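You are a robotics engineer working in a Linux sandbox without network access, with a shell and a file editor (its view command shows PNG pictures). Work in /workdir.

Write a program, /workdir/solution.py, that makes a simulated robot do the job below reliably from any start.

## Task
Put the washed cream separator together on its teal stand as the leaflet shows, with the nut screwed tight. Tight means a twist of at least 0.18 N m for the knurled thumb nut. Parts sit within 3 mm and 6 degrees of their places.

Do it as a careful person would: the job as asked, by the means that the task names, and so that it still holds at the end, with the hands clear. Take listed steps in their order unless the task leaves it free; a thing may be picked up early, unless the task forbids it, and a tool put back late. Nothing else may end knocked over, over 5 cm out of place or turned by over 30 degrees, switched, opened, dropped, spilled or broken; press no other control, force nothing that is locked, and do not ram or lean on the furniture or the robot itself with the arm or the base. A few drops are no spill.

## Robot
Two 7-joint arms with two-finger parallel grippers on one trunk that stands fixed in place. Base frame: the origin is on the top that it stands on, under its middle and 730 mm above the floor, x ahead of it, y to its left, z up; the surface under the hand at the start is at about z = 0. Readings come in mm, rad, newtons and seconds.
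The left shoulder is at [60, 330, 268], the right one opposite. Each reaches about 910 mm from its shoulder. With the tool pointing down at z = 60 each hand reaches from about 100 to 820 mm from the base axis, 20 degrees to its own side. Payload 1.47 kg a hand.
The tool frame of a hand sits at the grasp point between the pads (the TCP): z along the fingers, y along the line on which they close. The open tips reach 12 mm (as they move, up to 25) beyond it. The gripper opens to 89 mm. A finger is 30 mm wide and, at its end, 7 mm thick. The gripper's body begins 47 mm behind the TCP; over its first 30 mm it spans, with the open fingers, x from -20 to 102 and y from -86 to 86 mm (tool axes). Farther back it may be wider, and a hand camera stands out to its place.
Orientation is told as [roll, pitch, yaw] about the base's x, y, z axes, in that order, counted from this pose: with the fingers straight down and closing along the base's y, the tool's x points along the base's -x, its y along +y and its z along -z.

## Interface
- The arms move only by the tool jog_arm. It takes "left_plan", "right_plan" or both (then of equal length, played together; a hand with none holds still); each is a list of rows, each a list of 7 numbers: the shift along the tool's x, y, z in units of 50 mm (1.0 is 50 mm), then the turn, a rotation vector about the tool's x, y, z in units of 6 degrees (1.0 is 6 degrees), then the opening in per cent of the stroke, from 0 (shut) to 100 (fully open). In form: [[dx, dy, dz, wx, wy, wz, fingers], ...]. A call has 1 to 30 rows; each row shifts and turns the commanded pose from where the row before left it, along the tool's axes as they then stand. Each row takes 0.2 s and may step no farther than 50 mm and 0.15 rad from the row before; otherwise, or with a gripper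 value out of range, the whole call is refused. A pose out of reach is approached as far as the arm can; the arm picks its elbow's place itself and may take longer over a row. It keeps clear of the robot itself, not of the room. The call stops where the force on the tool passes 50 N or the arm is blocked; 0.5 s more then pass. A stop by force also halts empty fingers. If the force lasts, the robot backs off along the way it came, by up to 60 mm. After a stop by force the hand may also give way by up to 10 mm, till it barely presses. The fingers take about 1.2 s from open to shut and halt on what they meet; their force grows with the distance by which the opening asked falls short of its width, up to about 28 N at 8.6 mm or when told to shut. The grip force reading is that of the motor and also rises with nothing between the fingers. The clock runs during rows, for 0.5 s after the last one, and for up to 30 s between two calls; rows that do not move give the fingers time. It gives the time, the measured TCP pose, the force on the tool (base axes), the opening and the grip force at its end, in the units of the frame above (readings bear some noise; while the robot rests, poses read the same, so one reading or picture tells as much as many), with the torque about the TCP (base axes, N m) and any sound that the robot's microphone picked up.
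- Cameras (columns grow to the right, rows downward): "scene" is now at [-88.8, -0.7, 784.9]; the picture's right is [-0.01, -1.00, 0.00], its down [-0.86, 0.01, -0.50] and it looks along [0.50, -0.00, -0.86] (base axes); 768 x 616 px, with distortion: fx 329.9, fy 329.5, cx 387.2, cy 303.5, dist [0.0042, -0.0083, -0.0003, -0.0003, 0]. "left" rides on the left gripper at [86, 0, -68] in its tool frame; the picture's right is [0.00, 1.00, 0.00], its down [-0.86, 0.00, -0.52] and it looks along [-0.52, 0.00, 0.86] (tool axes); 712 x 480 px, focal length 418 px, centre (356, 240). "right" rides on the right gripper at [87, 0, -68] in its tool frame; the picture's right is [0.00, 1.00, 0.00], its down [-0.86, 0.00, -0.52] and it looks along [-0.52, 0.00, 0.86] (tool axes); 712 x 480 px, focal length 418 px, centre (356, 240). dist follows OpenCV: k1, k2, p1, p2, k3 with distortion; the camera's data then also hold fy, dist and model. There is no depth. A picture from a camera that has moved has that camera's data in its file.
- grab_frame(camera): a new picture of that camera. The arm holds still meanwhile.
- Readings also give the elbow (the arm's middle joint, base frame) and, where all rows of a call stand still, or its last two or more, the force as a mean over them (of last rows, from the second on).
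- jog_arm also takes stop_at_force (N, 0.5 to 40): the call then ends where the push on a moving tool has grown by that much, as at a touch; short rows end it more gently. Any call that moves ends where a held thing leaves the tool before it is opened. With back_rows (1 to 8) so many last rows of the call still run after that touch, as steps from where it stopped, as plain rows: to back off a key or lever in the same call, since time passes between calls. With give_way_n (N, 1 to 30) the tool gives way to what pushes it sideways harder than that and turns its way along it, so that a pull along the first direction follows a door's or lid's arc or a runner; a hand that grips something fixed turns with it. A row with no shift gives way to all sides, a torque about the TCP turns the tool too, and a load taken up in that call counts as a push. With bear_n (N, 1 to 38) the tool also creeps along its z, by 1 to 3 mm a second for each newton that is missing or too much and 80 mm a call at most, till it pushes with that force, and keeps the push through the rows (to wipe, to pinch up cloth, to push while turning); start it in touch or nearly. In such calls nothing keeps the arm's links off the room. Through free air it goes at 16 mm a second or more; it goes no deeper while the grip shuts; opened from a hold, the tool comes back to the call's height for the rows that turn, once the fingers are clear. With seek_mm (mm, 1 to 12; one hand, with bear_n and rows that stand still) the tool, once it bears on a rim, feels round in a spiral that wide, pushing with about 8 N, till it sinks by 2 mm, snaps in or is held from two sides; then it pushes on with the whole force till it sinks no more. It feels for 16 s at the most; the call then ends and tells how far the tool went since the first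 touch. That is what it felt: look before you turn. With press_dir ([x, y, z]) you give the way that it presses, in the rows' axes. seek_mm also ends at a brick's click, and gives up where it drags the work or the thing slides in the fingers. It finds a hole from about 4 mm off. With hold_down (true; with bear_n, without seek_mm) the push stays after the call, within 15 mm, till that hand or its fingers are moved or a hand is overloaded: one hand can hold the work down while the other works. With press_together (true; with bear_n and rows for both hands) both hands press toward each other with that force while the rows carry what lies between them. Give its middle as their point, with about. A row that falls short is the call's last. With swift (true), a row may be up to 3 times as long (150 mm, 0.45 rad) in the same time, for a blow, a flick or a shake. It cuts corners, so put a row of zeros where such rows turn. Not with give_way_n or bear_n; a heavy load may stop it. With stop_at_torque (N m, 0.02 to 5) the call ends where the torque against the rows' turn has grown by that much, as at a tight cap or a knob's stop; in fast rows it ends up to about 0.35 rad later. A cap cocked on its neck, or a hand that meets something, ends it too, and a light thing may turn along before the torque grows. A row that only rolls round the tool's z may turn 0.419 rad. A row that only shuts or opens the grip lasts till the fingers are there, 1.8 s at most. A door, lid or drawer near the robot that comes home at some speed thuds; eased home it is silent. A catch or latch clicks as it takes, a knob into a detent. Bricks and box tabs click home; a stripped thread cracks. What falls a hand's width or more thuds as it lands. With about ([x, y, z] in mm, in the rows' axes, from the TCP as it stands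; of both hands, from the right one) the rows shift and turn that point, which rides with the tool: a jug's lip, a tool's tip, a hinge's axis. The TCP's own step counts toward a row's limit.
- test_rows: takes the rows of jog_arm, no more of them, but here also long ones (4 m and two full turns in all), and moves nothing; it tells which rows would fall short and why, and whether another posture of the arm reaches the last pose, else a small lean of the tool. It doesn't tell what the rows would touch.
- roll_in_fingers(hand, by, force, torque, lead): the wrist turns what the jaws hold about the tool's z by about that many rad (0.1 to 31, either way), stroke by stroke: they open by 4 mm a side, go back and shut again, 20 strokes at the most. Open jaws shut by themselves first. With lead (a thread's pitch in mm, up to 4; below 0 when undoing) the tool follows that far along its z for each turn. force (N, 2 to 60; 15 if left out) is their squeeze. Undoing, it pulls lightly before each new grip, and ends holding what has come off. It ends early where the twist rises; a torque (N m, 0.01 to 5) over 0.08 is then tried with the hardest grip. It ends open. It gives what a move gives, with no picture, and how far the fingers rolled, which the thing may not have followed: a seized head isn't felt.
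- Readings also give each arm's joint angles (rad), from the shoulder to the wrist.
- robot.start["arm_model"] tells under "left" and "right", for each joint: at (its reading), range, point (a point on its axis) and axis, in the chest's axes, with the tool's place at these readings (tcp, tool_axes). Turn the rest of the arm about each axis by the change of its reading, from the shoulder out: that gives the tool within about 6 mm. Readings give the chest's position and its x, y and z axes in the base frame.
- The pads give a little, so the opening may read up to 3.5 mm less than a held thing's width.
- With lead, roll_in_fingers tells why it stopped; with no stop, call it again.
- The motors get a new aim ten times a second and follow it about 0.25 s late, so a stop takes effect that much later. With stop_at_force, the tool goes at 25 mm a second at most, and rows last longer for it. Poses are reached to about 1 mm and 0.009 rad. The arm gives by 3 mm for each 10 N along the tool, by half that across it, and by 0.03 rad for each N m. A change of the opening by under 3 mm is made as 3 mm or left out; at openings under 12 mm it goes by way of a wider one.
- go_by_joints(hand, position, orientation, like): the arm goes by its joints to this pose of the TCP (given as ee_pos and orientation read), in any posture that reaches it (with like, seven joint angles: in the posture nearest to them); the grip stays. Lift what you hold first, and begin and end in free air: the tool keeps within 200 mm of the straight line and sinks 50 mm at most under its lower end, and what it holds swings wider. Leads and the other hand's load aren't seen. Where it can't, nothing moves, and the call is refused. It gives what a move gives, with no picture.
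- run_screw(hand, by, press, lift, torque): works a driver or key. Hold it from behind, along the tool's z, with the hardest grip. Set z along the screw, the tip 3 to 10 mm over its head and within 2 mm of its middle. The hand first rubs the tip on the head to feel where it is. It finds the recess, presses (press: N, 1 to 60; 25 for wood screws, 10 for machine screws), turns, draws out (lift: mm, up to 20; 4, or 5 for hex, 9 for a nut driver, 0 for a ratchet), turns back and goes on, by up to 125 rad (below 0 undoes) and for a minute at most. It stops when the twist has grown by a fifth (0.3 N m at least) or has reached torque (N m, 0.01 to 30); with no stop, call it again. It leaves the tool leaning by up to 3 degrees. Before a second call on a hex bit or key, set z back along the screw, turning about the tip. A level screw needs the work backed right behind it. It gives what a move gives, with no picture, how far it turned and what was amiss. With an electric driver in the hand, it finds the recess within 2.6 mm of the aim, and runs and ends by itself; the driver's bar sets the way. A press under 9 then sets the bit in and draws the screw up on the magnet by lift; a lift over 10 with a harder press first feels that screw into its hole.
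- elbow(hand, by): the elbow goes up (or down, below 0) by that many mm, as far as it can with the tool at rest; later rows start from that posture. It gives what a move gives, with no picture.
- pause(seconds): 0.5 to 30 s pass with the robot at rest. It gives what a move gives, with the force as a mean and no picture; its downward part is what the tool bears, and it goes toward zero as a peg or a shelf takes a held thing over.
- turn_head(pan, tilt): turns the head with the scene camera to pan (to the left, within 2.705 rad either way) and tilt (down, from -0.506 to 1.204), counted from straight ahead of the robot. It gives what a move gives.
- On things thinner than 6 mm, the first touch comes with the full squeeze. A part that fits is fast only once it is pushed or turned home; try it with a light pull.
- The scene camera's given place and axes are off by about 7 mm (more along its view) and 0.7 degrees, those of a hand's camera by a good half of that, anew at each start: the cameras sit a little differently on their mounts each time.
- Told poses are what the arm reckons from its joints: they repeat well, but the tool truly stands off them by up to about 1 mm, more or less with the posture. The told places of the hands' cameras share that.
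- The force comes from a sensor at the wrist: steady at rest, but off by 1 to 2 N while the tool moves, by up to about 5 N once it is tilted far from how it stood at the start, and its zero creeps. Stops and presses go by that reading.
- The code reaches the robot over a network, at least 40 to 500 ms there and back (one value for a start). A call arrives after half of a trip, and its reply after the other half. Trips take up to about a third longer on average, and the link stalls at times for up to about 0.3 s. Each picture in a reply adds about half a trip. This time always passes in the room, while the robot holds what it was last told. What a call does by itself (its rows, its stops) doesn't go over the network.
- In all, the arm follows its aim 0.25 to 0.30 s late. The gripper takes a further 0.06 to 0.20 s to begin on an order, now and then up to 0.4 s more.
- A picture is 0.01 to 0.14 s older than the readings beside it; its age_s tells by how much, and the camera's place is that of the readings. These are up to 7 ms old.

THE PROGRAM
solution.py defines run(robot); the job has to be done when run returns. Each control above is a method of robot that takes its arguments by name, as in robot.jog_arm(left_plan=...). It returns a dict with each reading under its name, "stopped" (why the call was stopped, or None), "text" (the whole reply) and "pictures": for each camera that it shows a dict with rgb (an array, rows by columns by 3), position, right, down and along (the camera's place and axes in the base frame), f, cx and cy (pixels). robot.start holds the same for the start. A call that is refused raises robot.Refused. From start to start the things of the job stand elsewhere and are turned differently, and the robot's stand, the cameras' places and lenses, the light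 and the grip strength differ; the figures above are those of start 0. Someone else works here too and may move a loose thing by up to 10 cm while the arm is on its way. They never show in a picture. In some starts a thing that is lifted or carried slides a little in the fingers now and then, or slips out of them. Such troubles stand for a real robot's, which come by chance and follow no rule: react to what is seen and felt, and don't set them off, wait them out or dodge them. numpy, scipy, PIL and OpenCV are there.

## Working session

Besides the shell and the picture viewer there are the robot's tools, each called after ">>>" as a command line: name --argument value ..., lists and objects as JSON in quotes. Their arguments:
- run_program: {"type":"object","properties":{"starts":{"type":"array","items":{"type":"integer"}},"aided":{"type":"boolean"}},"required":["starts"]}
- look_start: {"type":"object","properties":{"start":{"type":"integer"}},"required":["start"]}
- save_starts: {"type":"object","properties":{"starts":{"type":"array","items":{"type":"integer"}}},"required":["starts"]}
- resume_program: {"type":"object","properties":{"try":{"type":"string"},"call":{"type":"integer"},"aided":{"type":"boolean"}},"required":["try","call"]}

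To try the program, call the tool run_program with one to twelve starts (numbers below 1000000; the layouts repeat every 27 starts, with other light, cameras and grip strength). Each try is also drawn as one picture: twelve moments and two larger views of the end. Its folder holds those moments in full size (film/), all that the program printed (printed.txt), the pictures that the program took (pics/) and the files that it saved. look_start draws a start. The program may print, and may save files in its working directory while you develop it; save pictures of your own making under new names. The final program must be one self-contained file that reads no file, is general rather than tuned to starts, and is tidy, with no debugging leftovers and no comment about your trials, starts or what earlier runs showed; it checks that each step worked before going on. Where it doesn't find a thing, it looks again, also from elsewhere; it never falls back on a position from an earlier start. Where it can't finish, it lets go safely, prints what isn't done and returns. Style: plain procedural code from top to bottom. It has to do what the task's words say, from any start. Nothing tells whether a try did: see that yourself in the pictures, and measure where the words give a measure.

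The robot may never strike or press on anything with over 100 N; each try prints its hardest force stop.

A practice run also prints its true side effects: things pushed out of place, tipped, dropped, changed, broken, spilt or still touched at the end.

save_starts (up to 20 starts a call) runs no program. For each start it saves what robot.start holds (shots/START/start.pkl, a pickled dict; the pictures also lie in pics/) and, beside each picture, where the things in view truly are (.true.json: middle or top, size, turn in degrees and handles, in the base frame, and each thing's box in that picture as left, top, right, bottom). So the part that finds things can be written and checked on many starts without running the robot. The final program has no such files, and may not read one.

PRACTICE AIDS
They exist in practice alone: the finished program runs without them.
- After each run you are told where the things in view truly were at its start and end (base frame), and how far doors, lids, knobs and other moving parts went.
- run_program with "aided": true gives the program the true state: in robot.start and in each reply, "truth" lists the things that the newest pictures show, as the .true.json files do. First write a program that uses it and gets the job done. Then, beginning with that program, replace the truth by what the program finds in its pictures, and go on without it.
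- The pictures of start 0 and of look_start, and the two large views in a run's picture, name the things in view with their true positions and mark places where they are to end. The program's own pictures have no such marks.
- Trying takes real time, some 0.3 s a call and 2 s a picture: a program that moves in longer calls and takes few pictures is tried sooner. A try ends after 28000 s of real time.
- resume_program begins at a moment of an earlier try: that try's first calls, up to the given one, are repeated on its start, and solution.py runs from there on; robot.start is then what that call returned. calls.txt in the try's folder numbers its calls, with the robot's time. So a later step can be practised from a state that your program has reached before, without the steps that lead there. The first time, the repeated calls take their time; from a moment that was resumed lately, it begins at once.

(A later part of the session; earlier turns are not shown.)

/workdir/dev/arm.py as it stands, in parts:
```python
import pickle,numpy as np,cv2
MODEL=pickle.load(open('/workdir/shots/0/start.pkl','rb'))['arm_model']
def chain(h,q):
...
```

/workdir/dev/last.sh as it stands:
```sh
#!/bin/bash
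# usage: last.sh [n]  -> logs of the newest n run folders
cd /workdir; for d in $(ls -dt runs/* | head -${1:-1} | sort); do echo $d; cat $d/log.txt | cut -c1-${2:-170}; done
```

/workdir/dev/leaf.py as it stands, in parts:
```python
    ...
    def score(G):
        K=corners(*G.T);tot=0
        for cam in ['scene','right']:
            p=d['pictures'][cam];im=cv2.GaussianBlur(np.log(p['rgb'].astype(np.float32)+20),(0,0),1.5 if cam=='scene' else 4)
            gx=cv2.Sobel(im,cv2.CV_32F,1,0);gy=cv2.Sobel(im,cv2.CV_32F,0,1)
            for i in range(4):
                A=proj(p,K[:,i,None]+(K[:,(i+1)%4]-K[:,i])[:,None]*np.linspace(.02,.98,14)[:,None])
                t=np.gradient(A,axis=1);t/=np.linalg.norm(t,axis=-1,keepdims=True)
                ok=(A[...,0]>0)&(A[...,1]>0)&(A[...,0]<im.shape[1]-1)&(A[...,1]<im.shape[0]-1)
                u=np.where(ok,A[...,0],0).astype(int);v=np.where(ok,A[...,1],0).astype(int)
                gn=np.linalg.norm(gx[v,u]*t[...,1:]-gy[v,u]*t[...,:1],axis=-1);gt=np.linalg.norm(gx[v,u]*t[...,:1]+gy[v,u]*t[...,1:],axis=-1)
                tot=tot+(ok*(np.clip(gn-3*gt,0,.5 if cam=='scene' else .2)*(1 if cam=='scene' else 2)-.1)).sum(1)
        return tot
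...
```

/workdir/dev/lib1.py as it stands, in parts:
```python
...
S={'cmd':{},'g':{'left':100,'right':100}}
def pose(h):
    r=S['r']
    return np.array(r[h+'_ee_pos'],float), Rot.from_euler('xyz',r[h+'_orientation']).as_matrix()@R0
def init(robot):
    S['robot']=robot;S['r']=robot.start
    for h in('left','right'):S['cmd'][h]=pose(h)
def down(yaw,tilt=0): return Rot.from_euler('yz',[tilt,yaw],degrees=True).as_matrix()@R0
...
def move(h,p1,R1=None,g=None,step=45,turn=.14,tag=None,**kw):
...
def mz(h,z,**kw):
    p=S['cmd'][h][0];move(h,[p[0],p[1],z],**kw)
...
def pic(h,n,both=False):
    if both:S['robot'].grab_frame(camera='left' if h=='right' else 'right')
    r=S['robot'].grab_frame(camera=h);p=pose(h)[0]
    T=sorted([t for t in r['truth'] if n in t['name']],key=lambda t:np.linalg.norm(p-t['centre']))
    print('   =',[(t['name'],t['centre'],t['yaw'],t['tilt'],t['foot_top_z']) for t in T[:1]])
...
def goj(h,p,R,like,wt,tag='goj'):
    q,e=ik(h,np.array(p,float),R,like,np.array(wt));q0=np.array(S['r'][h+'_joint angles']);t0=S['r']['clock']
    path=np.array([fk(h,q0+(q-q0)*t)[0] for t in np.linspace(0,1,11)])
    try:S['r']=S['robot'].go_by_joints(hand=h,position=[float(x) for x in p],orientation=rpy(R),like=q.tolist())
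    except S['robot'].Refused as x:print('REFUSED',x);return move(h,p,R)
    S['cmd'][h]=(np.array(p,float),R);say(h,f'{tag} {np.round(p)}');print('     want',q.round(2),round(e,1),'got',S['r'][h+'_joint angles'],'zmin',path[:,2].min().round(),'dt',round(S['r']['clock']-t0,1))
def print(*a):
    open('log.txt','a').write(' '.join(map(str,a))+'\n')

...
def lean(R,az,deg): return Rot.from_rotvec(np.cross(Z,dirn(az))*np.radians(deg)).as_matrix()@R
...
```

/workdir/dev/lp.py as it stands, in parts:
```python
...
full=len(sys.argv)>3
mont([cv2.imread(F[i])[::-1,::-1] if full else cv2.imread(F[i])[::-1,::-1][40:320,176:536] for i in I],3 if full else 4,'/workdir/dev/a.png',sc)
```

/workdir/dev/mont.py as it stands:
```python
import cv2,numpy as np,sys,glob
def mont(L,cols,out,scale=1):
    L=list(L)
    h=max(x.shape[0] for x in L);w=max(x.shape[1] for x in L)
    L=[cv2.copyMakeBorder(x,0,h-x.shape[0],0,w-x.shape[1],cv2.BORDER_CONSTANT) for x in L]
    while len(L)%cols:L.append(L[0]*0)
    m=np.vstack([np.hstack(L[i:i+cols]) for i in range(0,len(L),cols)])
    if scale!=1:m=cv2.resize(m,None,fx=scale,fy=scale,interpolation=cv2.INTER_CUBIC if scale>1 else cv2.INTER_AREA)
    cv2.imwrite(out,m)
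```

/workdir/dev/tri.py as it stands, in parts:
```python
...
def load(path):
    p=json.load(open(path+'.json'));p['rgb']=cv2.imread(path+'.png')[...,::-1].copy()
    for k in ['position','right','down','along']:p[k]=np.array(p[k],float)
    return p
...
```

>>> resume_program --try "028_start0" --call 300 --aided true

```text
start 0: the program ran to its end; ended at 710 s after 41 calls; force stops 0; side effects: none; picture: runs/031_start0/film.png
truly, at the start (base frame, mm): separator stand middle [419.0, -65.0, 96.0], turned 137.0 degrees; rubber bowl seal middle [631.0, -57.0, 28.0], turned 137.0 degrees; milk distributor middle [695.0, -117.0, 35.0], turned 137.0 degrees; cone disc middle [760.0, -177.0, 36.0], turned 137.0 degrees; cone disc middle [824.0, -237.0, 36.0], turned 137.0 degrees; cone disc middle [559.0, -134.0, 36.0], turned 137.0 degrees; cone disc middle [624.0, -194.0, 36.0], turned 137.0 degrees; cone disc middle [688.0, -254.0, 36.0], turned 137.0 degrees; cone disc middle [488.0, -211.0, 36.0], turned 137.0 degrees; cone disc middle [552.0, -271.0, 36.0], turned 137.0 degrees; cone disc middle [617.0, -331.0, 36.0], turned 137.0 degrees; brass parting disc middle [681.0, -391.0, 44.0], turned 137.0 degrees; bowl hood middle [753.0, -314.0, 45.0], turned 137.0 degrees; skim milk pan middle [246.0, 21.0, 41.0], turned -43.0 degrees; cream pan middle [358.0, 122.0, 30.0], turned -23.0 degrees; float chamber middle [236.0, 311.0, 32.0], turned 137.0 degrees
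truly, at the end (base frame, mm): separator stand middle [419.0, -65.0, 96.0], turned 137.0 degrees; skim milk pan middle [449.0, -69.0, 125.0], turned -8.0 degrees; cream pan middle [405.0, -38.0, 166.0], turned 117.0 degrees; float chamber middle [419.0, -67.0, 198.0], turned 138.0 degrees; milk float middle [420.0, -65.0, 195.0], turned 137.0 degrees; milk tank middle [126.0, 164.0, 53.0], turned 136.0 degrees; tank stopper middle [326.0, 239.0, 58.0], turned -133.0 degrees; separator board middle [450.0, -32.0, 24.0], turned 137.0 degrees; separator leaflet middle [385.0, -478.0, 133.0], turned 147.0 degrees
```

```bash
cd /workdir; dev/last.sh 1 130
```

```text
runs/031_start0
   = milk tank [124.0, 169.0, 53.0] 0 [12.0, 93.0] 137.0
grip22 [151.4, 102.8, 280.3] [0.0, -0.1, -158.1] F [0.1, 0.0, 0.3] w 21.6 0.0
in [150.3, 103.2, 111.1] [0.0, -0.2, -158.1] F [0.4, -0.3, 0.4] w 21.6 0.1
grip0 [150.3, 103.4, 111.3] [-0.1, -0.2, -158.1] F [0.2, 0.4, 0.8] w 7.5 28.1
   = milk tank [124.0, 169.0, 53.0] 0 [12.0, 93.0] 137.0
   = milk tank [125.0, 168.0, 101.0] 1 [58.0, 143.0] 137.0
   = milk tank [125.0, 168.0, 100.0] 1 [58.0, 142.0] 137.0
to [150.9 102.4  90. ] [151.3, 102.7, 113.2] [-0.2, -0.1, -158.0] F [0.3, -0.2, -1.0] w 7.2 28.6 stopped in row 19 (left hand): TO
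grip22 [150.5, 102.5, 113.2] [-0.2, -0.1, -158.0] F [0.3, 0.2, 0.3] w 21.6 0.1
   = milk tank [125.0, 167.0, 53.0] 0 [12.0, 93.0] 137.0
grip22 [150.5, 102.6, 113.1] [-0.2, -0.1, -158.0] F [0.2, 0.1, 0.3] w 21.6 0.1
in [150.5, 103.2, 104.9] [-0.2, -0.1, -158.1] F [0.4, 0.1, 0.3] w 21.6 0.1
grip0 [150.5, 103.3, 105.3] [-0.5, -0.1, -158.0] F [-0.1, -0.2, 1.5] w 7.2 27.9
   = milk tank [124.0, 168.0, 53.0] 0 [12.0, 94.0] 137.0
   = milk tank [125.0, 166.0, 104.0] 3 [59.0, 149.0] 137.0
   = milk tank [126.0, 167.0, 104.0] 3 [59.0, 149.0] 137.0
to [150.9 102.4  90. ] [150.7, 103.1, 110.1] [-0.1, -0.1, -158.1] F [0.2, 0.0, -0.7] w 7.2 27.7 stopped in row 19 (left hand): TOU
grip22 [150.8, 103.0, 110.2] [-0.1, -0.1, -158.1] F [0.3, 0.2, 0.4] w 22.4 0.1
   = milk tank [126.0, 165.0, 53.0] 0 [12.0, 93.0] 136.0
grip22 [150.8, 103.0, 110.2] [-0.1, -0.1, -158.1] F [0.3, 0.2, 0.4] w 22.4 0.1
in [150.8, 102.8, 94.8] [-0.1, -0.1, -158.1] F [0.5, 0.1, 0.4] w 22.4 0.1
grip0 [150.4, 103.1, 95.2] [-0.8, -0.1, -158.0] F [-0.4, 0.4, 3.2] w 7.2 27.6
   = milk tank [125.0, 168.0, 53.0] 1 [11.0, 94.0] 136.0
   = milk tank [126.0, 166.0, 115.0] 3 [70.0, 161.0] 136.0
   = milk tank [125.0, 167.0, 115.0] 3 [70.0, 161.0] 136.0
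to [150.9 102.4  90. ] [150.9, 102.9, 99.6] [0.0, -0.1, -158.1] F [0.4, -0.3, -0.3] w 6.8 27.8 stopped in row 23 (left hand): TOUC
grip22 [150.9, 102.9, 99.6] [0.0, -0.1, -158.1] F [0.3, -0.1, 0.2] w 22.0 0.1
   = milk tank [126.0, 164.0, 53.0] 0 [12.0, 93.0] 136.0
```

```bash
cd /workdir
mkdir -p src; cat > src/a_head.py <<'E'
"""Puts the cream separator together on its stand, in the order of the leaflet.

Lengths are in mm and angles in degrees. A pose is a pair of a position and a matrix of axes;
the pose of a part is that of the middle of its foot.
"""
import cv2
import numpy as np
from scipy.optimize import least_squares
from scipy.spatial.transform import Rotation

UP = np.array([0.0, 0.0, 1.0])
FINGERS_DOWN = np.diag([-1.0, 1.0, -1.0])
BOARD = 12.0

# Half cross-sections of the round things, as (radius, height over the foot).
PROFILES = {
    "stand": [(68, 2), (58, 74), (51, 74)],
    "collar": [(51, 74), (51, 90), (46.8, 90), (46.8, 74)],
    "spindle": [(32.3, 82), (32.3, 88), (23.2, 88), (23.2, 91), (6, 91), (6, 167), (0, 167)],
    "seal": [(29.5, 0), (29.5, 3.4), (25.3, 3.4), (25.3, 0)],
    "distributor": [(25, 0), (25, 3), (11.7, 13), (9.5, 13), (9.5, 46), (6.5, 46), (6.5, 0)],
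    "disc": [(26, 0), (13.5, 13.2), (10, 13.2)],
    "parting disc": [(26, 0), (13.4, 13.5), (13.3, 28), (10, 28), (10, 13)],
    "hood": [(30.5, 0), (30.5, 36), (17.2, 49.7), (17.3, 65), (6.5, 65), (6.5, 60)],
    "nut": [(15, 0), (15, 12), (5.5, 12), (5.5, 0)],
    "skim pan": [(45, 0), (45, 6), (51, 6), (51, 58), (46.8, 58), (46.8, 38), (40, 38), (20.7, 58)],
    "cream pan": [(45, 0), (45, 6), (51, 6), (51, 36), (46.8, 36), (46.8, 9), (40, 9), (20.6, 25.6)],
    "float chamber": [(45, 0), (45, 6), (51, 6), (51, 40), (46.8, 40), (46.8, 9), (3.7, 9)],
    "float": [(27.7, 0), (27.7, 16), (0, 16)],
    "tank": [(45, 0), (45, 6), (51, 6), (70, 30), (73, 78), (75, 78), (75, 81.5), (69.7, 81.5), (66, 30),
             (45, 9), (11, 9), (11, 27), (6.6, 27), (6.6, 9)],
    "tap": [(0, 0), (4.5, 0), (6, 82)],
    "holder": [(12.5, 0), (12.5, 20), (6.5, 20), (6.5, 0)],
}
E
cat > src/c_vision.py <<'E'


# ---------------------------------------------------------------- seeing

def make_view(camera, picture):
    """Prepares a picture: its smoothed colours, their hues and the direction of its edges."""
    rgb = cv2.GaussianBlur(np.asarray(picture["rgb"], np.float32), (0, 0), 0.8)
    shade = np.log(rgb + 25)
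    slope = (cv2.Sobel(shade, -1, 1, 0) + 1j * cv2.Sobel(shade, -1, 0, 1)) / 8
    axes = Rotation.from_matrix([picture["right"], picture["down"], picture["along"]]).as_matrix().T
    view = {"camera": camera, "pose": (np.array(picture["position"], float), axes), "rgb": rgb,
            "focal": picture["f"], "centre": picture["cx"] - 0.5 + 1j * (picture["cy"] - 0.5),
            "edges": (slope ** 2).sum(2) / ((abs(slope) ** 2).sum(2) + 0.0012),
            "hues": (rgb + 2) / (rgb + 2).sum(2, keepdims=True)}
    if camera != "scene":
        view.update(tool=tool_pose(camera), opening=opening(camera))
    return view


def look(camera):
    return make_view(camera, command("grab_frame", camera=camera)["pictures"][camera])


def camera_pose(view, change=0.0):
    return nudged(view["pose"], state["mount"][view["camera"]] + change)


def project(view, points, change=0.0):
    """The pixels of points, as complex numbers: column + i row."""
    eye, axes = camera_pose(view, change)
    local = (points - eye) @ axes
    return (local[..., 0] + 1j * local[..., 1]) / np.maximum(local[..., 2], 1) * view["focal"] + view["centre"]


def in_sight(view, points):
    """Tells which points are in the picture and not behind the fingers."""
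    pixels, (rows, columns) = project(view, points), view["edges"].shape
    seen = (pixels.real > 2) & (pixels.real < columns - 3) & (pixels.imag > 2) & (pixels.imag < rows - 3)
    if "tool" in view:
        to_tool = inverse(view["tool"])
        eye, local = placed(to_tool, camera_pose(view)[0]), placed(to_tool, points)
        for face in (-15, 0, 15):
            share = (eye[0] - face) / np.maximum(eye[0] - local[..., 0], 1)
            aside = abs(eye[1] + share * (local[..., 1] - eye[1])) - view["opening"] / 2
            back = finger_reach(view["opening"]) - eye[2] - share * (local[..., 2] - eye[2])
            finger = (aside > -1) & (aside < 14) & (back > -1)
            knuckle = (aside > -8) & (aside < 40) & (back > 36)
            seen &= (share > 1) | ~(finger | knuckle)
    return seen


def walls_of(model):
    """The straight pieces of a model's cross-section. A model is a list of (kind, height of its foot)."""
    return np.array([(r0, h0 + foot, r1, h1 + foot) for kind, foot in model
                     for (r0, h0), (r1, h1) in zip(PROFILES[kind], PROFILES[kind][1:])], float)


def unhidden(model, points, eye):
    """Tells which points the model's own walls leave in view of the eye."""
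    r0, h0, r1, h1 = walls_of(model).T[..., None]
    h1 = h1 + 0.01 * (h1 == h0)
    flare = (r1 - r0) / (h1 - h0)
    (x, y, z), (dx, dy, dz) = points.T, unit(eye - points).T
    radius = r0 + flare * (z - h0)
    a = dx ** 2 + dy ** 2 - (flare * dz) ** 2 + 1e-12
    b = x * dx + y * dy - radius * flare * dz
    square = b ** 2 - a * (x ** 2 + y ** 2 - radius ** 2)
    seen = np.ones(len(points), bool)
    for sign in (-1, 1):
        way = (sign * np.sqrt(abs(square)) - b) / a
        height = z + way * dz
        seen &= ~((square > 0) & (way > 0.8) & ((height - h0) * (height - h1) <= 0)).any(0)
    return seen


def outline(model, eye, spacing, marks=False, among=()):
    """Points on the edges that a model shows to the eye, and the edges' directions there."""
    walls, points, tangents = walls_of(model), [], []
    for radius, height in np.unique(walls.reshape(-1, 2), axis=0):
        angles = np.linspace(0, 360, int(30 * radius ** 0.5 / spacing), endpoint=False)
        points.append(radius * toward(angles) + height * UP)
        tangents.append(toward(angles + 90))
    lines = [np.array(line) + foot * UP for kind, foot in model for line in MARKS.get(kind, []) if marks]
    for r0, h0, r1, h1 in walls[walls[:, 1] != walls[:, 3]]:
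        cosine = (r0 + (r1 - r0) * (eye[2] - h0) / (h1 - h0)) / (np.hypot(*eye[:2]) + 1e-6)
        for side in (-1, 1) if abs(cosine) < 1 else ():
            flank = toward(bearing(eye) + side * np.degrees(np.arccos(cosine)))
            lines.append((r0 * flank + h0 * UP, r1 * flank + h1 * UP))
    for first, last in lines:
        count = int(np.linalg.norm(last - first) / spacing)
        points.append(np.linspace(first, last, count + 2)[1:-1])
        tangents.append(np.tile(unit(last - first), (count, 1)))
    points, tangents = np.vstack(points), np.vstack(tangents)
    seen = unhidden([*model, *among], points, eye)
    return points[seen], tangents[seen]


def skin(model, eye, among=()):
    """Points on the faces that a model shows to the eye, and their hues."""
    points, hues = [], []
    for kind, foot in model:
        for r0, h0, r1, h1 in walls_of([(kind, foot)]):
            count = int(np.sqrt(np.hypot(r1 - r0, h1 - h0) * (r0 + r1)) / 2) + 3
            points.append((r0 + r1) / 2 * toward(np.arange(count) * 360 / count) + (h0 + h1) / 2 * UP)
            hues += [HUES[kind]] * count
    seen = unhidden([*model, *among], np.vstack(points), eye)
    return np.vstack(points)[seen], np.array(hues)[seen]


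def sample(image, pixels):
    rows = np.clip(np.rint(pixels.imag), 0, image.shape[0] - 1).astype(int)
    return image[rows, np.clip(np.rint(pixels.real), 0, image.shape[1] - 1).astype(int)]


def edge_normals(view, pose, points, tangents):
    run = project(view, placed(pose, points + 0.1 * tangents)) - project(view, placed(pose, points))
    return 1j * run / (abs(run) + 1e-9)


def likeness(view, model, pose, shifts=np.zeros((1, 3)), marks=False, among=()):
    """How well edges and hues agree with the model at the pose, from 0 to 1, for each shift of it."""
    eye = placed(inverse(pose), camera_pose(view)[0])
    points, tangents = outline(model, eye, 4, marks, among)
    normals = edge_normals(view, pose, points, tangents)
    spots = placed(pose, points) + shifts[:, None]
    seen = in_sight(view, spots)
    agreement = (sample(view["edges"], project(view, spots)) * normals.conj() ** 2).real
    edges = (agreement * seen).sum(1) / np.maximum(seen.sum(1), 0.6 * len(points) + 1)
    points, hues = skin(model, eye, among)
    spots = placed(pose, points) + shifts[:, None]
    seen = in_sight(view, spots)
    leeway = 0.07 + 0.3 * np.linalg.norm(hues - 1 / 3, axis=1)
    miss = np.linalg.norm(sample(view["hues"], project(view, spots)) - hues, axis=2) / leeway
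    return edges * (seen / (1 + miss ** 4)).sum(1) / np.maximum(seen.sum(1), 1)


def grid(reach, step, first=(1, 0, 0), second=(0, 1, 0)):
    ticks = np.arange(-reach, reach + step / 2, step)
    return (ticks[:, None, None] * np.array(first) + ticks[:, None] * np.array(second)).reshape(-1, 3)


def best_shift(view, model, poses, shifts, **options):
    """The likeness and the pose of the best among all shifts of these poses."""
    scores = np.array([likeness(view, model, pose, shifts, **options) for pose in poses])
    which, shift = np.unravel_index(scores.argmax(), scores.shape)
    return scores.max(), (poses[which][0] + shifts[shift], poses[which][1])


def match_edges(view, model, pose, width, change, marks, among):
    """Pairs points of the outline with the picture's edges within so many pixels."""
    points, tangents = outline(model, placed(inverse(pose), camera_pose(view, change)[0]), 2, marks, among)
    normals = edge_normals(view, pose, points, tangents)
    offsets = np.arange(-width, width + 0.1, 0.2)
    across = project(view, placed(pose, points), change)[:, None] + normals[:, None] * offsets
    sides = [across + half * normals[:, None] for half in (-0.6, 0.6)]
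    before, after = [cv2.remap(view["rgb"], np.float32(side.real), np.float32(side.imag), cv2.INTER_CUBIC)
                     for side in sides]
    contrast = np.linalg.norm(after - before, axis=2)
    peaks = contrast[:, 1:-1] * (contrast[:, 1:-1] >= np.maximum(contrast[:, :-2], contrast[:, 2:]))
    best = (np.sqrt(peaks) * np.exp(-(offsets[1:-1] / width) ** 2)).argmax(1)
    each = np.arange(len(points))
    good = in_sight(view, placed(pose, points)) & (peaks[each, best] > 5)
    return points[good], normals[good], across[each, best + 1][good]


def refine(views, model, pose, spread, mount_spread=(0,) * 6, widths=(5, 3, 2, 2), marks=False, among=()):
    """Fits the model to the edges in the views.

    The spreads tell how far the pose and the camera's mount may be off, along and about their own axes.
    """
    spreads, values = np.array([*spread, *mount_spread], float), np.zeros(12)
    free = np.flatnonzero(spreads)
    for width in widths:
        pairs = [match_edges(view, model, nudged(pose, values[:6]), width, values[6:], marks, among)
                 for view in views]
        misses = np.array([
            np.concatenate([((project(view, placed(nudged(pose, trial[:6]), points), trial[6:]) - pixels)
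                             * normals.conj()).real for view, (points, normals, pixels) in zip(views, pairs)])
            for trial in [values, *(values + 0.01 * np.eye(12)[free])]])
        slopes, prior, step = (misses[1:] - misses[0]) / 0.01, 2 / spreads[free] ** 2, np.zeros(len(free))
        for _ in range(15):
            weighted = slopes / (1 + ((misses[0] + step @ slopes) * 5 / width) ** 2)
            step = -np.linalg.solve(weighted @ slopes.T + np.diag(prior),
                                    weighted @ misses[0] + prior * values[free])
        values[free] += step
    state["mount"][views[0]["camera"]] += values[6:]
    return nudged(pose, values[:6])
E
cat > src/b_geometry.py <<'E'

state = {}


# ---------------------------------------------------------------- geometry

def unit(vectors):
    return vectors / (np.linalg.norm(vectors, axis=-1, keepdims=True) + 1e-12)


def toward(angle):
    """The level direction with this bearing."""
    angle = np.radians(angle)
    return np.stack([np.cos(angle), np.sin(angle), 0 * angle], -1)


def bearing(vector):
    return np.degrees(np.arctan2(vector[1], vector[0]))


def wrapped(angle):
    return (angle + 180) % 360 - 180


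def apart(first, second):
    """The level distance between two points."""
    return np.hypot(first[0] - second[0], first[1] - second[1])


def at_height(point, height):
    return np.array([point[0], point[1], height], float)


def turn(vector):
    return cv2.Rodrigues(np.radians(np.array(vector, float)))[0]


def leaning(direction, angle):
    """The turn that tips an upright thing toward a bearing."""
    return turn(angle * toward(direction + 90))


def tilt_of(pose):
    return np.degrees(np.arccos(np.clip(pose[1][2, 2], -1, 1)))


def pointing_down(yaw):
    return turn(yaw * UP) @ FINGERS_DOWN


def placed(pose, points):
    return pose[0] + points @ pose[1].T


def chained(first, second):
    return placed(first, second[0]), first[1] @ second[1]


def inverse(pose):
    return -pose[0] @ pose[1], pose[1].T


def nudged(pose, change):
    """The pose, shifted along and turned about its own axes."""
    return chained(pose, (np.array(change[:3], float), turn(change[3:])))


def finger_reach(width):
    """How far the fingertips stand beyond the TCP at this opening."""
    return np.sqrt(55 ** 2 - (width / 2 - 9) ** 2) - 30
E
cat > dev/v.py <<'E'
import numpy as np,cv2,json,glob,pickle,os,sys
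sys.path.insert(0,'/workdir/dev')
from mont import mont
MARKS={};HUES={}
for f in sorted(glob.glob('/workdir/src/[a-y]_*.py')):exec(compile(open(f).read(),f,'exec'))
c=pickle.load(open('/workdir/dev/cal005.pkl','rb'))
state['mount']={'scene':np.zeros(6),'left':np.r_[c[:3],np.degrees(c[3:6]/100)],'right':np.r_[c[8:11],np.degrees(c[11:14]/100)]}
st0=pickle.load(open('/workdir/shots/0/start.pkl','rb'))
def cam_in_tool(st,h):
    p=st['pictures'][h];T=(np.array(st[h+'_ee_pos']),Rotation.from_euler('xyz',st[h+'_orientation']).as_matrix()@FINGERS_DOWN)
    return chained(inverse(T),(np.array(p['position']),Rotation.from_matrix([p['right'],p['down'],p['along']]).as_matrix().T))
def loadv(path,w=88.8,st=st0):
    path=path.replace('.png','');p=json.load(open(path+'.json'));p['rgb']=cv2.imread(path+'.png')[...,::-1]
    h=path.split('_')[-1];v=make_view('scene',p);v['camera']=h;v['raw']=p['rgb'];v['path']=path
    if h!='scene':v['tool']=chained(v['pose'],inverse(cam_in_tool(st,h)));v['opening']=w
    return v
def draw(v,model,pose,size=400,marks=True,among=(),pad=1.25):
    P,T=outline(model,placed(inverse(pose),camera_pose(v)[0]),4,marks,among);X=placed(pose,P);uv=project(v,X[in_sight(v,X)])
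    if not len(uv):return np.zeros((size,size,3),np.uint8)
    c=(uv.real.max()+uv.real.min())/2+1j*(uv.imag.max()+uv.imag.min())/2;s=size/max(np.ptp(uv.real),np.ptp(uv.imag),20)/pad
    im=cv2.warpAffine(np.ascontiguousarray(v['raw'][...,::-1]),np.array([[-s,0,size/2+s*c.real],[0,-s,size/2+s*c.imag]]),(size,size),flags=cv2.INTER_CUBIC)
    for u in (c-uv)*s+size/2*(1+1j):cv2.circle(im,(int(u.real*16),int(u.imag*16)),14,(255,0,255),-1,cv2.LINE_AA,4)
    return im
def P3(x,y,z,yaw=0):return np.array([x,y,z],float),turn(yaw*UP)
E
cd dev; cat > t.py <<'E'
from v import *
F=sorted(glob.glob('../runs/005_start0/pics/*.png'))[3:]
ST=[('stand',0),('collar',0),('spindle',0)]
L=[(ST,P3(419,-65,12,137),[4,5,6,7,8,9,12]),('nut',P3(549,36,12),[7,8,9,10,12,4]),('float',P3(480,111,12),[10,11,12,7,8]),('cream pan',P3(330.5,133.4,12),[16,17,18,13,14,15]),('float chamber',P3(236,311,12),[19,20,21,22]),('tank',P3(124,169,12),[22,23,24]),('skim pan',P3(224,41,12),[25,26,27,18]),('seal',P3(631,-57,26),[28,29,38]),('distributor',P3(695,-117,12),[30,31,39]),('disc',P3(624,-194,29.8),[32,33,40]),('hood',P3(752,-314,12),[34,35,41]),('parting disc',P3(681,-391,30),[36,37,42])]
out=[]
for m,p,I in L:
    m=[(m,0)] if isinstance(m,str) else m;V=[loadv(F[i]) for i in I];p=refine(V,m,p,(3,3,0,0,0,0));print(m[0],p[0].round(1));out.append(draw(V[1],m,p))
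mont(out,4,'a.png')
E
time python t.py
```

```text
('stand', 0) [419.  -64.8  12. ]
('nut', 0) [549.2  35.2  12. ]
('float', 0) [479.9 110.6  12. ]
('cream pan', 0) [330.6 133.5  12. ]
('float chamber', 0) [236.1 311.   12. ]
('tank', 0) [124.3 168.8  12. ]
('skim pan', 0) [223.9  41.3  12. ]
('seal', 0) [630.9 -56.8  26. ]
('distributor', 0) [ 695.2 -116.7   12. ]
('disc', 0) [ 623.8 -193.6   29.8]
('hood', 0) [ 752.5 -313.6   12. ]
('parting disc', 0) [ 681.1 -390.4   30. ]
real	0m3.224s
user	0m2.942s
sys	0m0.255s
```

View /workdir/dev/a.png

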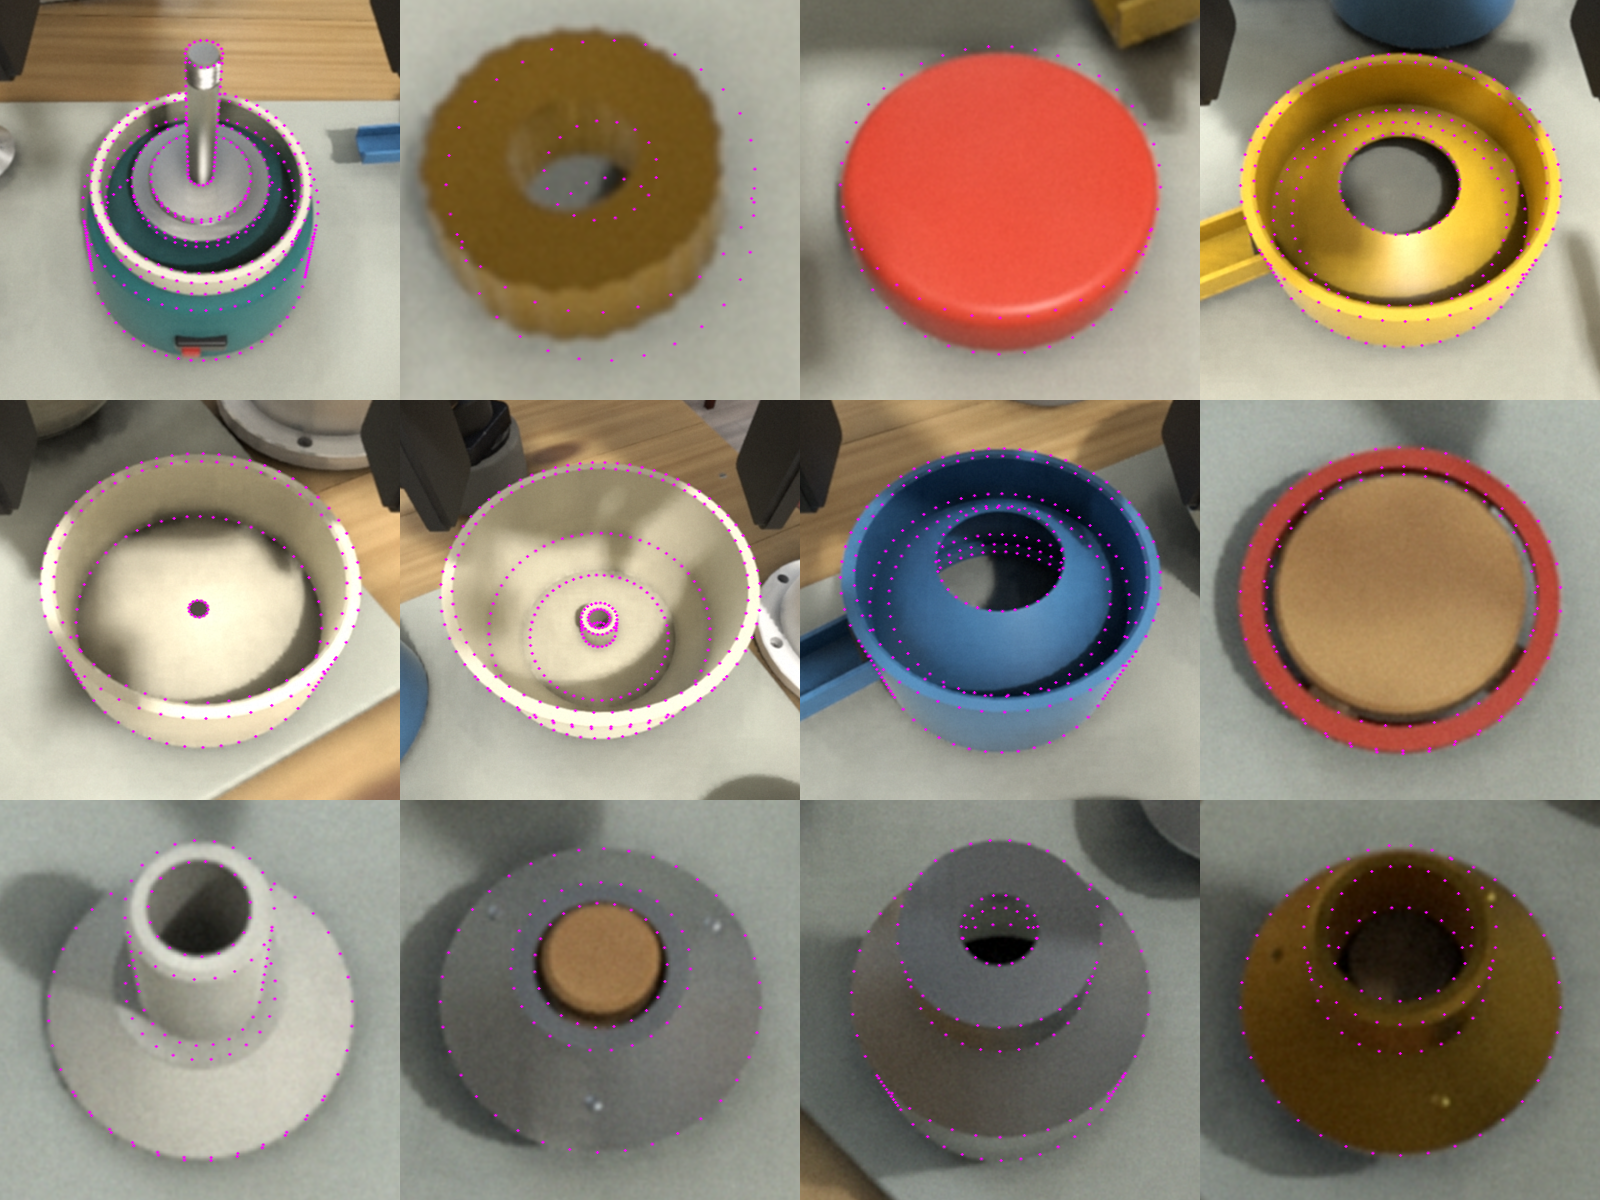

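```bash
cd /workdir/dev; cat >> v.py <<'E'
def ortho(v,pose,o,u,w,ru,rw,s=5):
    a=np.arange(ru[0],ru[1],1/s);b=np.arange(rw[1],rw[0],-1/s)
    X=placed(pose,np.array(o)+a[None,:,None]*np.array(u)+b[:,None,None]*np.array(w));uv=project(v,X)
    im=cv2.remap(np.ascontiguousarray(v['raw'][...,::-1]),np.float32(uv.real),np.float32(uv.imag),cv2.INTER_CUBIC)
    for x in range(int(np.ceil(ru[0]/10))*10,ru[1],10):cv2.line(im,(int((x-ru[0])*s),0),(int((x-ru[0])*s),8),(255,0,255));cv2.putText(im,str(x),(int((x-ru[0])*s)-8,20),0,.4,(255,0,255))
    for y in range(int(np.ceil(rw[0]/10))*10,rw[1],10):cv2.line(im,(0,int((rw[1]-y)*s)),(8,int((rw[1]-y)*s)),(255,0,255));cv2.putText(im,str(y),(10,int((rw[1]-y)*s)+4),0,.4,(255,0,255))
    return im
E
cd ..; cat > dev/e.py <<'E'
def view(h,c,yaw,el,d,like):
    R=lean(down(yaw),yaw+180,el-31);cam=np.array(c)-R@np.array([-.52,0,.86])*d;p=cam-R@np.array([86,0,-68])
    goj(h,[p[0],p[1],max(p[2],290)],R,like,[.01,.01,1,.01,.01,.01,.01]);move(h,p);S['robot'].grab_frame(camera=h);mz(h,max(p[2],290))
def run(robot):
    init(robot);L=[-.7,0,0,2,0,1,0];s=[419,-65,90];h='right'
    goj(h,[560,-300,330],down(180),[0,.5,0,1.6,0,1,0],[.01,.01,1,.01,.01,.01,.01])
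    for c in([695,-117,30],[624,-194,36],[752,-314,50],[681,-391,44],[631,-57,28]):
        for yaw,el in((180,8),(300,40)):view(h,c,yaw,el,190,[0,.5,0,1.6,0,1,0])
    goj(h,[560,-300,330],down(180),[0,.5,0,1.6,0,1,0],[.01,.01,1,.01,.01,.01,.01]);h='left'
    for yaw,el,d in((227,60,270),(200,45,250),(260,68,280),(320,60,270),(120,15,260)):view(h,s,yaw,el,d,L)
    for c,a in(([246,21,50],(227,300,60)),([358,122,35],(247,320,70)),([330,244,60],(137,317,227)),([551,39,18],(200,260,330)),([480,110,20],(200,270,330))):
        for yaw,el in zip(a,(58,50,25)):view(h,c,yaw,el,235 if c[2]>30 else 190,L)
    view(h,[236,311,35],180,55,230,L);view(h,[124,169,55],150,58,270,L)
E
cat dev/lib1.py dev/e.py > solution.py
```

```text
(no output)
```

>>> run_program --starts '[0]' --aided true

```text
start 0: the program ran to its end; ended at 233 s after 131 calls; force stops 0; side effects: none; picture: runs/032_start0/film.png
truly, at the start (base frame, mm): separator stand middle [419.0, -65.0, 96.0], turned 137.0 degrees; rubber bowl seal middle [631.0, -57.0, 28.0], turned 137.0 degrees; milk distributor middle [695.0, -117.0, 35.0], turned 137.0 degrees; cone disc middle [760.0, -177.0, 36.0], turned 137.0 degrees; cone disc middle [824.0, -237.0, 36.0], turned 137.0 degrees; cone disc middle [559.0, -134.0, 36.0], turned 137.0 degrees; cone disc middle [624.0, -194.0, 36.0], turned 137.0 degrees; cone disc middle [688.0, -254.0, 36.0], turned 137.0 degrees; cone disc middle [488.0, -211.0, 36.0], turned 137.0 degrees; cone disc middle [552.0, -271.0, 36.0], turned 137.0 degrees; cone disc middle [617.0, -331.0, 36.0], turned 137.0 degrees; brass parting disc middle [681.0, -391.0, 44.0], turned 137.0 degrees; bowl hood middle [753.0, -314.0, 45.0], turned 137.0 degrees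; skim milk pan middle [246.0, 21.0, 41.0], turned -43.0 degrees; cream pan middle [358.0, 122.0, 30.0], turned -23.0 degrees; float chamber middle [236.0, 311.0, 32.0], turned 137.0 degrees
truly, at the end (base frame, mm): separator stand middle [419.0, -65.0, 96.0], turned 137.0 degrees; rubber bowl seal middle [631.0, -57.0, 28.0], turned 137.0 degrees; milk distributor middle [695.0, -117.0, 35.0], turned 137.0 degrees; cone disc middle [760.0, -177.0, 36.0], turned 137.0 degrees; cone disc middle [824.0, -237.0, 36.0], turned 137.0 degrees; cone disc middle [559.0, -134.0, 36.0], turned 137.0 degrees; cone disc middle [624.0, -194.0, 36.0], turned 137.0 degrees; cone disc middle [688.0, -254.0, 36.0], turned 137.0 degrees; cone disc middle [488.0, -211.0, 36.0], turned 137.0 degrees; cone disc middle [552.0, -271.0, 36.0], turned 137.0 degrees; cone disc middle [617.0, -331.0, 36.0], turned 137.0 degrees; brass parting disc middle [681.0, -391.0, 44.0], turned 137.0 degrees; bowl hood middle [753.0, -314.0, 45.0], turned 137.0 degrees; skim milk pan middle [246.0, 21.0, 41.0], turned -43.0 degrees; cream pan middle [358.0, 122.0, 30.0], turned -23.0 degrees; float chamber middle [236.0, 311.0, 32.0], turned 137.0 degrees
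```

```bash
cd /workdir; dev/last.sh 1 200 | grep -v "^goj\|want" | head -20; cd dev; cat > t.py <<'E'
from v import *
F=sorted(glob.glob('../runs/032_start0/pics/*.png'))[3:]
V=[loadv(f) for f in F];print(len(V))
X,Y,Z=np.eye(3)
o=[ortho(V[10],P3(419,-64.8,12,137),[0,-65,0],X,Z,(-40,40),(0,60)),ortho(V[12],P3(419,-64.8,12,170),[0,0,0],X,Z,(-80,80),(-20,180),2.5),
ortho(V[15],P3(223.9,41.3,12,317),[0,9,0],X,Z,(30,130),(-10,70),4),ortho(V[17],P3(223.9,41.3,12,317),[0,0,40],X,Y,(30,130),(-30,30),4),
ortho(V[18],P3(330.6,133.5,12,337),[0,9,0],X,Z,(30,130),(-10,50),4),ortho(V[20],P3(330.6,133.5,12,337),[0,0,15],X,Y,(30,130),(-30,30),4),
ortho(V[21],P3(337.4,250.5,12,227),[0,0,0],X,Z,(-30,50),(-10,110),4),ortho(V[31],P3(124.3,168.8,12,60),[0,0,0],X,Z,(-10,90),(-30,100),4)]
mont(o,4,'a.png')
E
python t.py
```

```text
runs/032_start0
to [617.2 -33.1 120.2] [617.3, -32.6, 121.8] [-0.1, -8.9, -60.1] F [-0.6, -0.6, 0.4] w 88.8 0.0
REFUSED it found no way there; nothing moved
to [602.4  57.7 290. ] [586.4, 69.5, 289.8] [-0.2, -25.1, -158.4] F [0.2, -0.6, -0.6] w 88.8 0.1 left hand out of reach, approached as far as the arm can: row 8 (row 8: the arm is stretched; short by 
to [602.4  57.7  97.2] [591.5, 73.4, 96.2] [-0.4, -25.2, -158.4] F [0.1, -0.4, -0.7] w 88.8 0.1
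to [602.4  57.7 290. ] [586.3, 70.0, 289.2] [-0.4, -25.0, -158.2] F [-0.1, -0.4, -1.3] w 88.8 0.1
32
```

View /workdir/dev/a.png

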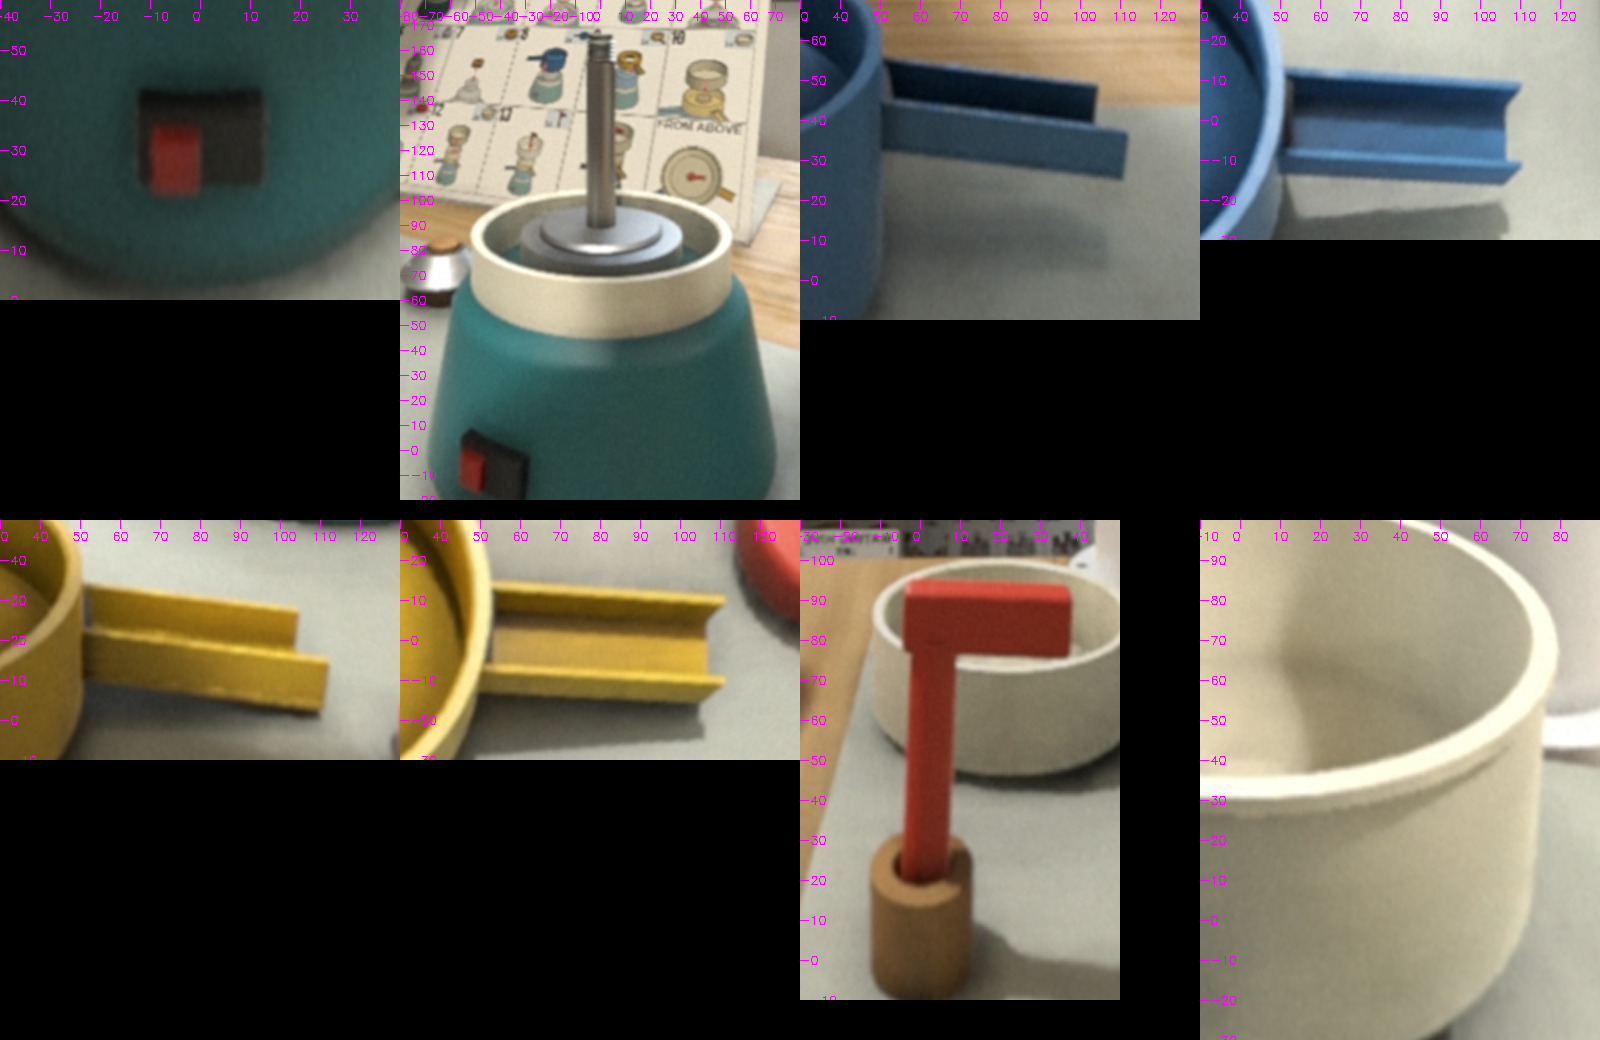

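```bash
cd /workdir/dev; cat >> v.py <<'E'
def fitprofile(model,items,spread=(3,3,0,0,0,0),widths=(5,4,3,2,2,2),prior=2,among=(),kinds=None):
    # items: list of [views,pose]
    kinds=kinds or [k for k,_ in model];P0={k:np.array(PROFILES[k],float) for k in kinds}
    for w in widths:
        A=[];b=[];seg=[];n=0
        for k in kinds:
            pr=np.array(PROFILES[k],float)+[0,dict(model)[k]];seg+=[(n+i,pr[i],pr[i+1]) for i in range(len(pr)-1)];n+=len(pr)
        for it in items:
            it[1]=refine(it[0],model,it[1],spread,widths=(w,),among=among)
            for v in it[0]:
                p=refine([v],model,it[1],(.1,.1,0,0,0,0),widths=(w,),among=among) if w<3 else it[1]
                X,N,U=match_edges(v,model,p,w,0,False,among)
                if not len(X):continue
                q=np.c_[np.hypot(X[:,0],X[:,1]),X[:,2]];f=lambda X:((project(v,placed(p,X))-U)*N.conj()).real
                r=f(X);dr=(f(X+.01*unit(X*[1,1,0]))-r)*100;dh=(f(X+.01*UP)-r)*100
                T=np.array([np.clip((q-a)@(c-a)/((c-a)@(c-a)),0,1) for _,a,c in seg]);D=np.array([np.linalg.norm(a+t[:,None]*(c-a)-q,axis=1) for (_,a,c),t in zip(seg,T)])
                j=D.argmin(0);e=np.arange(len(j));t=T[j,e];i0=np.array([s[0] for s in seg])[j];J=np.zeros((len(j),n,2))
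                for i,ww in((i0,1-t),(i0+1,t)):J[e,i,0]=dr*ww;J[e,i,1]=dh*ww
                ok=D.min(0)<.05;A.append(J.reshape(len(j),-1)[ok]);b.append(r[ok])
        A=np.vstack(A);b=np.concatenate(b);x=np.concatenate([(np.array(PROFILES[k])-P0[k]).ravel() for k in kinds]);d=0*x
        for _ in range(15):
            W=1/(1+((b+A@d)*5/w)**2);d=-np.linalg.solve(A.T@(A*W[:,None])+prior*np.eye(len(x)),A.T@(W*b)+prior*x)
        d=d.reshape(-1,2);n=0
        for k in kinds:PROFILES[k]=np.maximum(np.array(PROFILES[k])+d[n:n+len(P0[k])],[0,-9]);n+=len(P0[k])
    u=abs(A).reshape(len(A),-1,2).sum(2)>0;n=0
    for k in kinds:
        print(k,' '.join(f'({r:.1f},{h:.1f}|{W[u[:,n+i]].mean() if u[:,n+i].any() else 0:.1f})' for i,(r,h) in enumerate(PROFILES[k])));n+=len(P0[k])
E
cat > t.py <<'E'
from v import *
A=[loadv(f) for f in sorted(glob.glob('../runs/005_start0/pics/*.png'))[3:]];B=[loadv(f) for f in sorted(glob.glob('../runs/032_start0/pics/*.png'))[3:]]
ST=[('stand',0),('collar',0),('spindle',0)]
PROFILES.update({'stand':[(68,2),(68,8),(58,66),(51.5,70)],'collar':[(51,70),(51,90),(46.8,90),(46.8,70)],'spindle':[(32.3,79),(32.3,88),(23.2,88),(23.2,91),(6,91),(6,157),(5.3,157),(5.3,167),(0,167)],'holder':[(13,0),(13,24),(7,24),(7,0)],'float':[(27.7,2),(27.7,14),(25,16),(0,16)]})
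L=[(ST,P3(419,-65,12,137),[4,5,6,7,8,9,12],range(10,15)),('nut',P3(551,39,12),[7,8,9,10,12,4],[24,25,26]),('float',P3(480,111,12),[10,11,12,7,8],[27,28,29]),('cream pan',P3(330.5,133.4,12),[16,17,18,13,14,15],[18,19,20]),('float chamber',P3(236,311,12),[19,20,21,22],[30]),('tank',P3(124,169,12),[22,23,24],[31]),('skim pan',P3(224,41,12),[25,26,27,18],[15,16,17]),('seal',P3(631,-57,26),[28,29,38],[8,9]),('distributor',P3(695,-117,12),[30,31,39],[0,1]),('disc',P3(624,-194,29.8),[32,33,40],[2,3]),('hood',P3(752,-314,12),[34,35,41],[4,5]),('parting disc',P3(681,-391,30),[36,37,42],[6,7]),('holder',P3(337.4,250.5,12),[],[21,22,23])]
out=[]
for m,p,I,J in L:
    m=[(m,0)] if isinstance(m,str) else m;V=[A[i] for i in I]+[B[i] for i in J];it=[V,refine(V,m,p,(5,5,0,0,0,0),widths=(10,6,3))];fitprofile(m,[it]);print(it[1][0].round(1));out.append(draw(V[-2 if len(J)>2 else -1],m,it[1],320))
mont(out,5,'a.png')
E
time python t.py
```

```text
stand (68.3,1.6|0.5) (67.7,5.3|0.5) (58.0,64.8|0.5) (51.2,71.4|0.7)
collar (51.2,71.4|0.7) (51.2,89.5|0.7) (46.7,88.7|0.6) (47.1,71.0|0.7)
spindle (31.7,78.8|0.7) (32.3,87.4|0.7) (22.8,87.7|0.5) (23.1,90.5|0.6) (5.8,90.4|0.7) (5.9,156.3|0.6) (5.9,156.3|0.4) (5.0,166.7|0.5) (0.0,167.0|0.4)
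[418.7 -65.1  12. ]
nut (14.6,0.9|0.5) (14.6,11.1|0.4) (5.7,10.6|0.5) (6.3,0.3|0.4)
[550.8  38.5  12. ]
float (28.0,2.1|0.5) (27.7,13.6|0.6) (26.3,15.5|0.5) (0.0,16.0|0.5)
[479.9 110.6  12. ]
cream pan (44.8,1.7|0.6) (45.3,6.8|0.7) (51.1,5.4|0.7) (51.1,35.7|0.7) (46.9,34.7|0.6) (48.1,7.4|0.5) (40.3,8.9|0.5) (20.6,25.4|0.6)
[330.4 133.4  12. ]
float chamber (44.8,0.2|0.9) (45.0,6.0|0.6) (51.1,6.1|0.6) (51.1,39.9|0.6) (46.8,38.9|0.6) (46.9,8.9|0.6) (3.7,8.8|0.8)
[236. 311.  12.]
tank (45.0,0.0|0.0) (45.0,6.0|0.9) (51.2,5.9|0.8) (70.0,28.0|0.8) (73.0,78.0|0.7) (74.3,77.6|0.7) (75.0,81.1|0.7) (69.7,81.1|0.7) (67.1,29.0|0.4) (45.8,8.8|0.5) (11.0,8.8|0.7) (11.1,27.8|0.7) (6.6,26.3|0.7) (5.7,8.6|0.2)
[124.1 168.7  12. ]
skim pan (43.4,-0.8|0.7) (44.4,5.9|0.7) (51.1,5.6|0.6) (51.0,57.6|0.6) (46.8,56.7|0.7) (46.8,35.0|0.6) (41.3,36.7|0.4) (20.7,57.9|0.6)
[223.8  41.3  12. ]
seal (29.4,-0.5|0.7) (29.5,2.6|0.7) (25.3,2.9|0.7) (25.6,0.3|0.5)
[630.9 -56.9  26. ]
distributor (24.7,-0.3|0.6) (25.1,3.1|0.7) (11.7,12.9|0.6) (9.6,15.4|0.7) (9.5,45.2|0.7) (6.6,46.3|0.8) (6.5,-0.1|0.9)
[ 695.2 -116.7   12. ]
disc (26.1,-0.2|0.7) (13.4,13.1|0.7) (10.1,13.0|0.7)
[ 623.7 -193.7   29.8]
hood (30.7,-0.1|0.7) (30.5,35.9|0.7) (17.2,49.6|0.6) (17.3,65.0|0.7) (6.5,65.1|0.7) (6.9,59.8|0.6)
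[ 752.5 -313.6   12. ]
parting disc (25.9,-0.1|0.7) (13.6,13.5|0.6) (13.3,26.9|0.6) (10.1,28.2|0.7) (10.0,12.4|0.7)
[ 681.  -390.5   30. ]
holder (13.0,-0.2|0.7) (12.9,23.3|0.7) (7.5,23.7|0.7) (6.9,-0.1|0.6)
[336.9 250.8  12. ]
real	0m8.023s
user	0m7.974s
sys	0m1.152s
```

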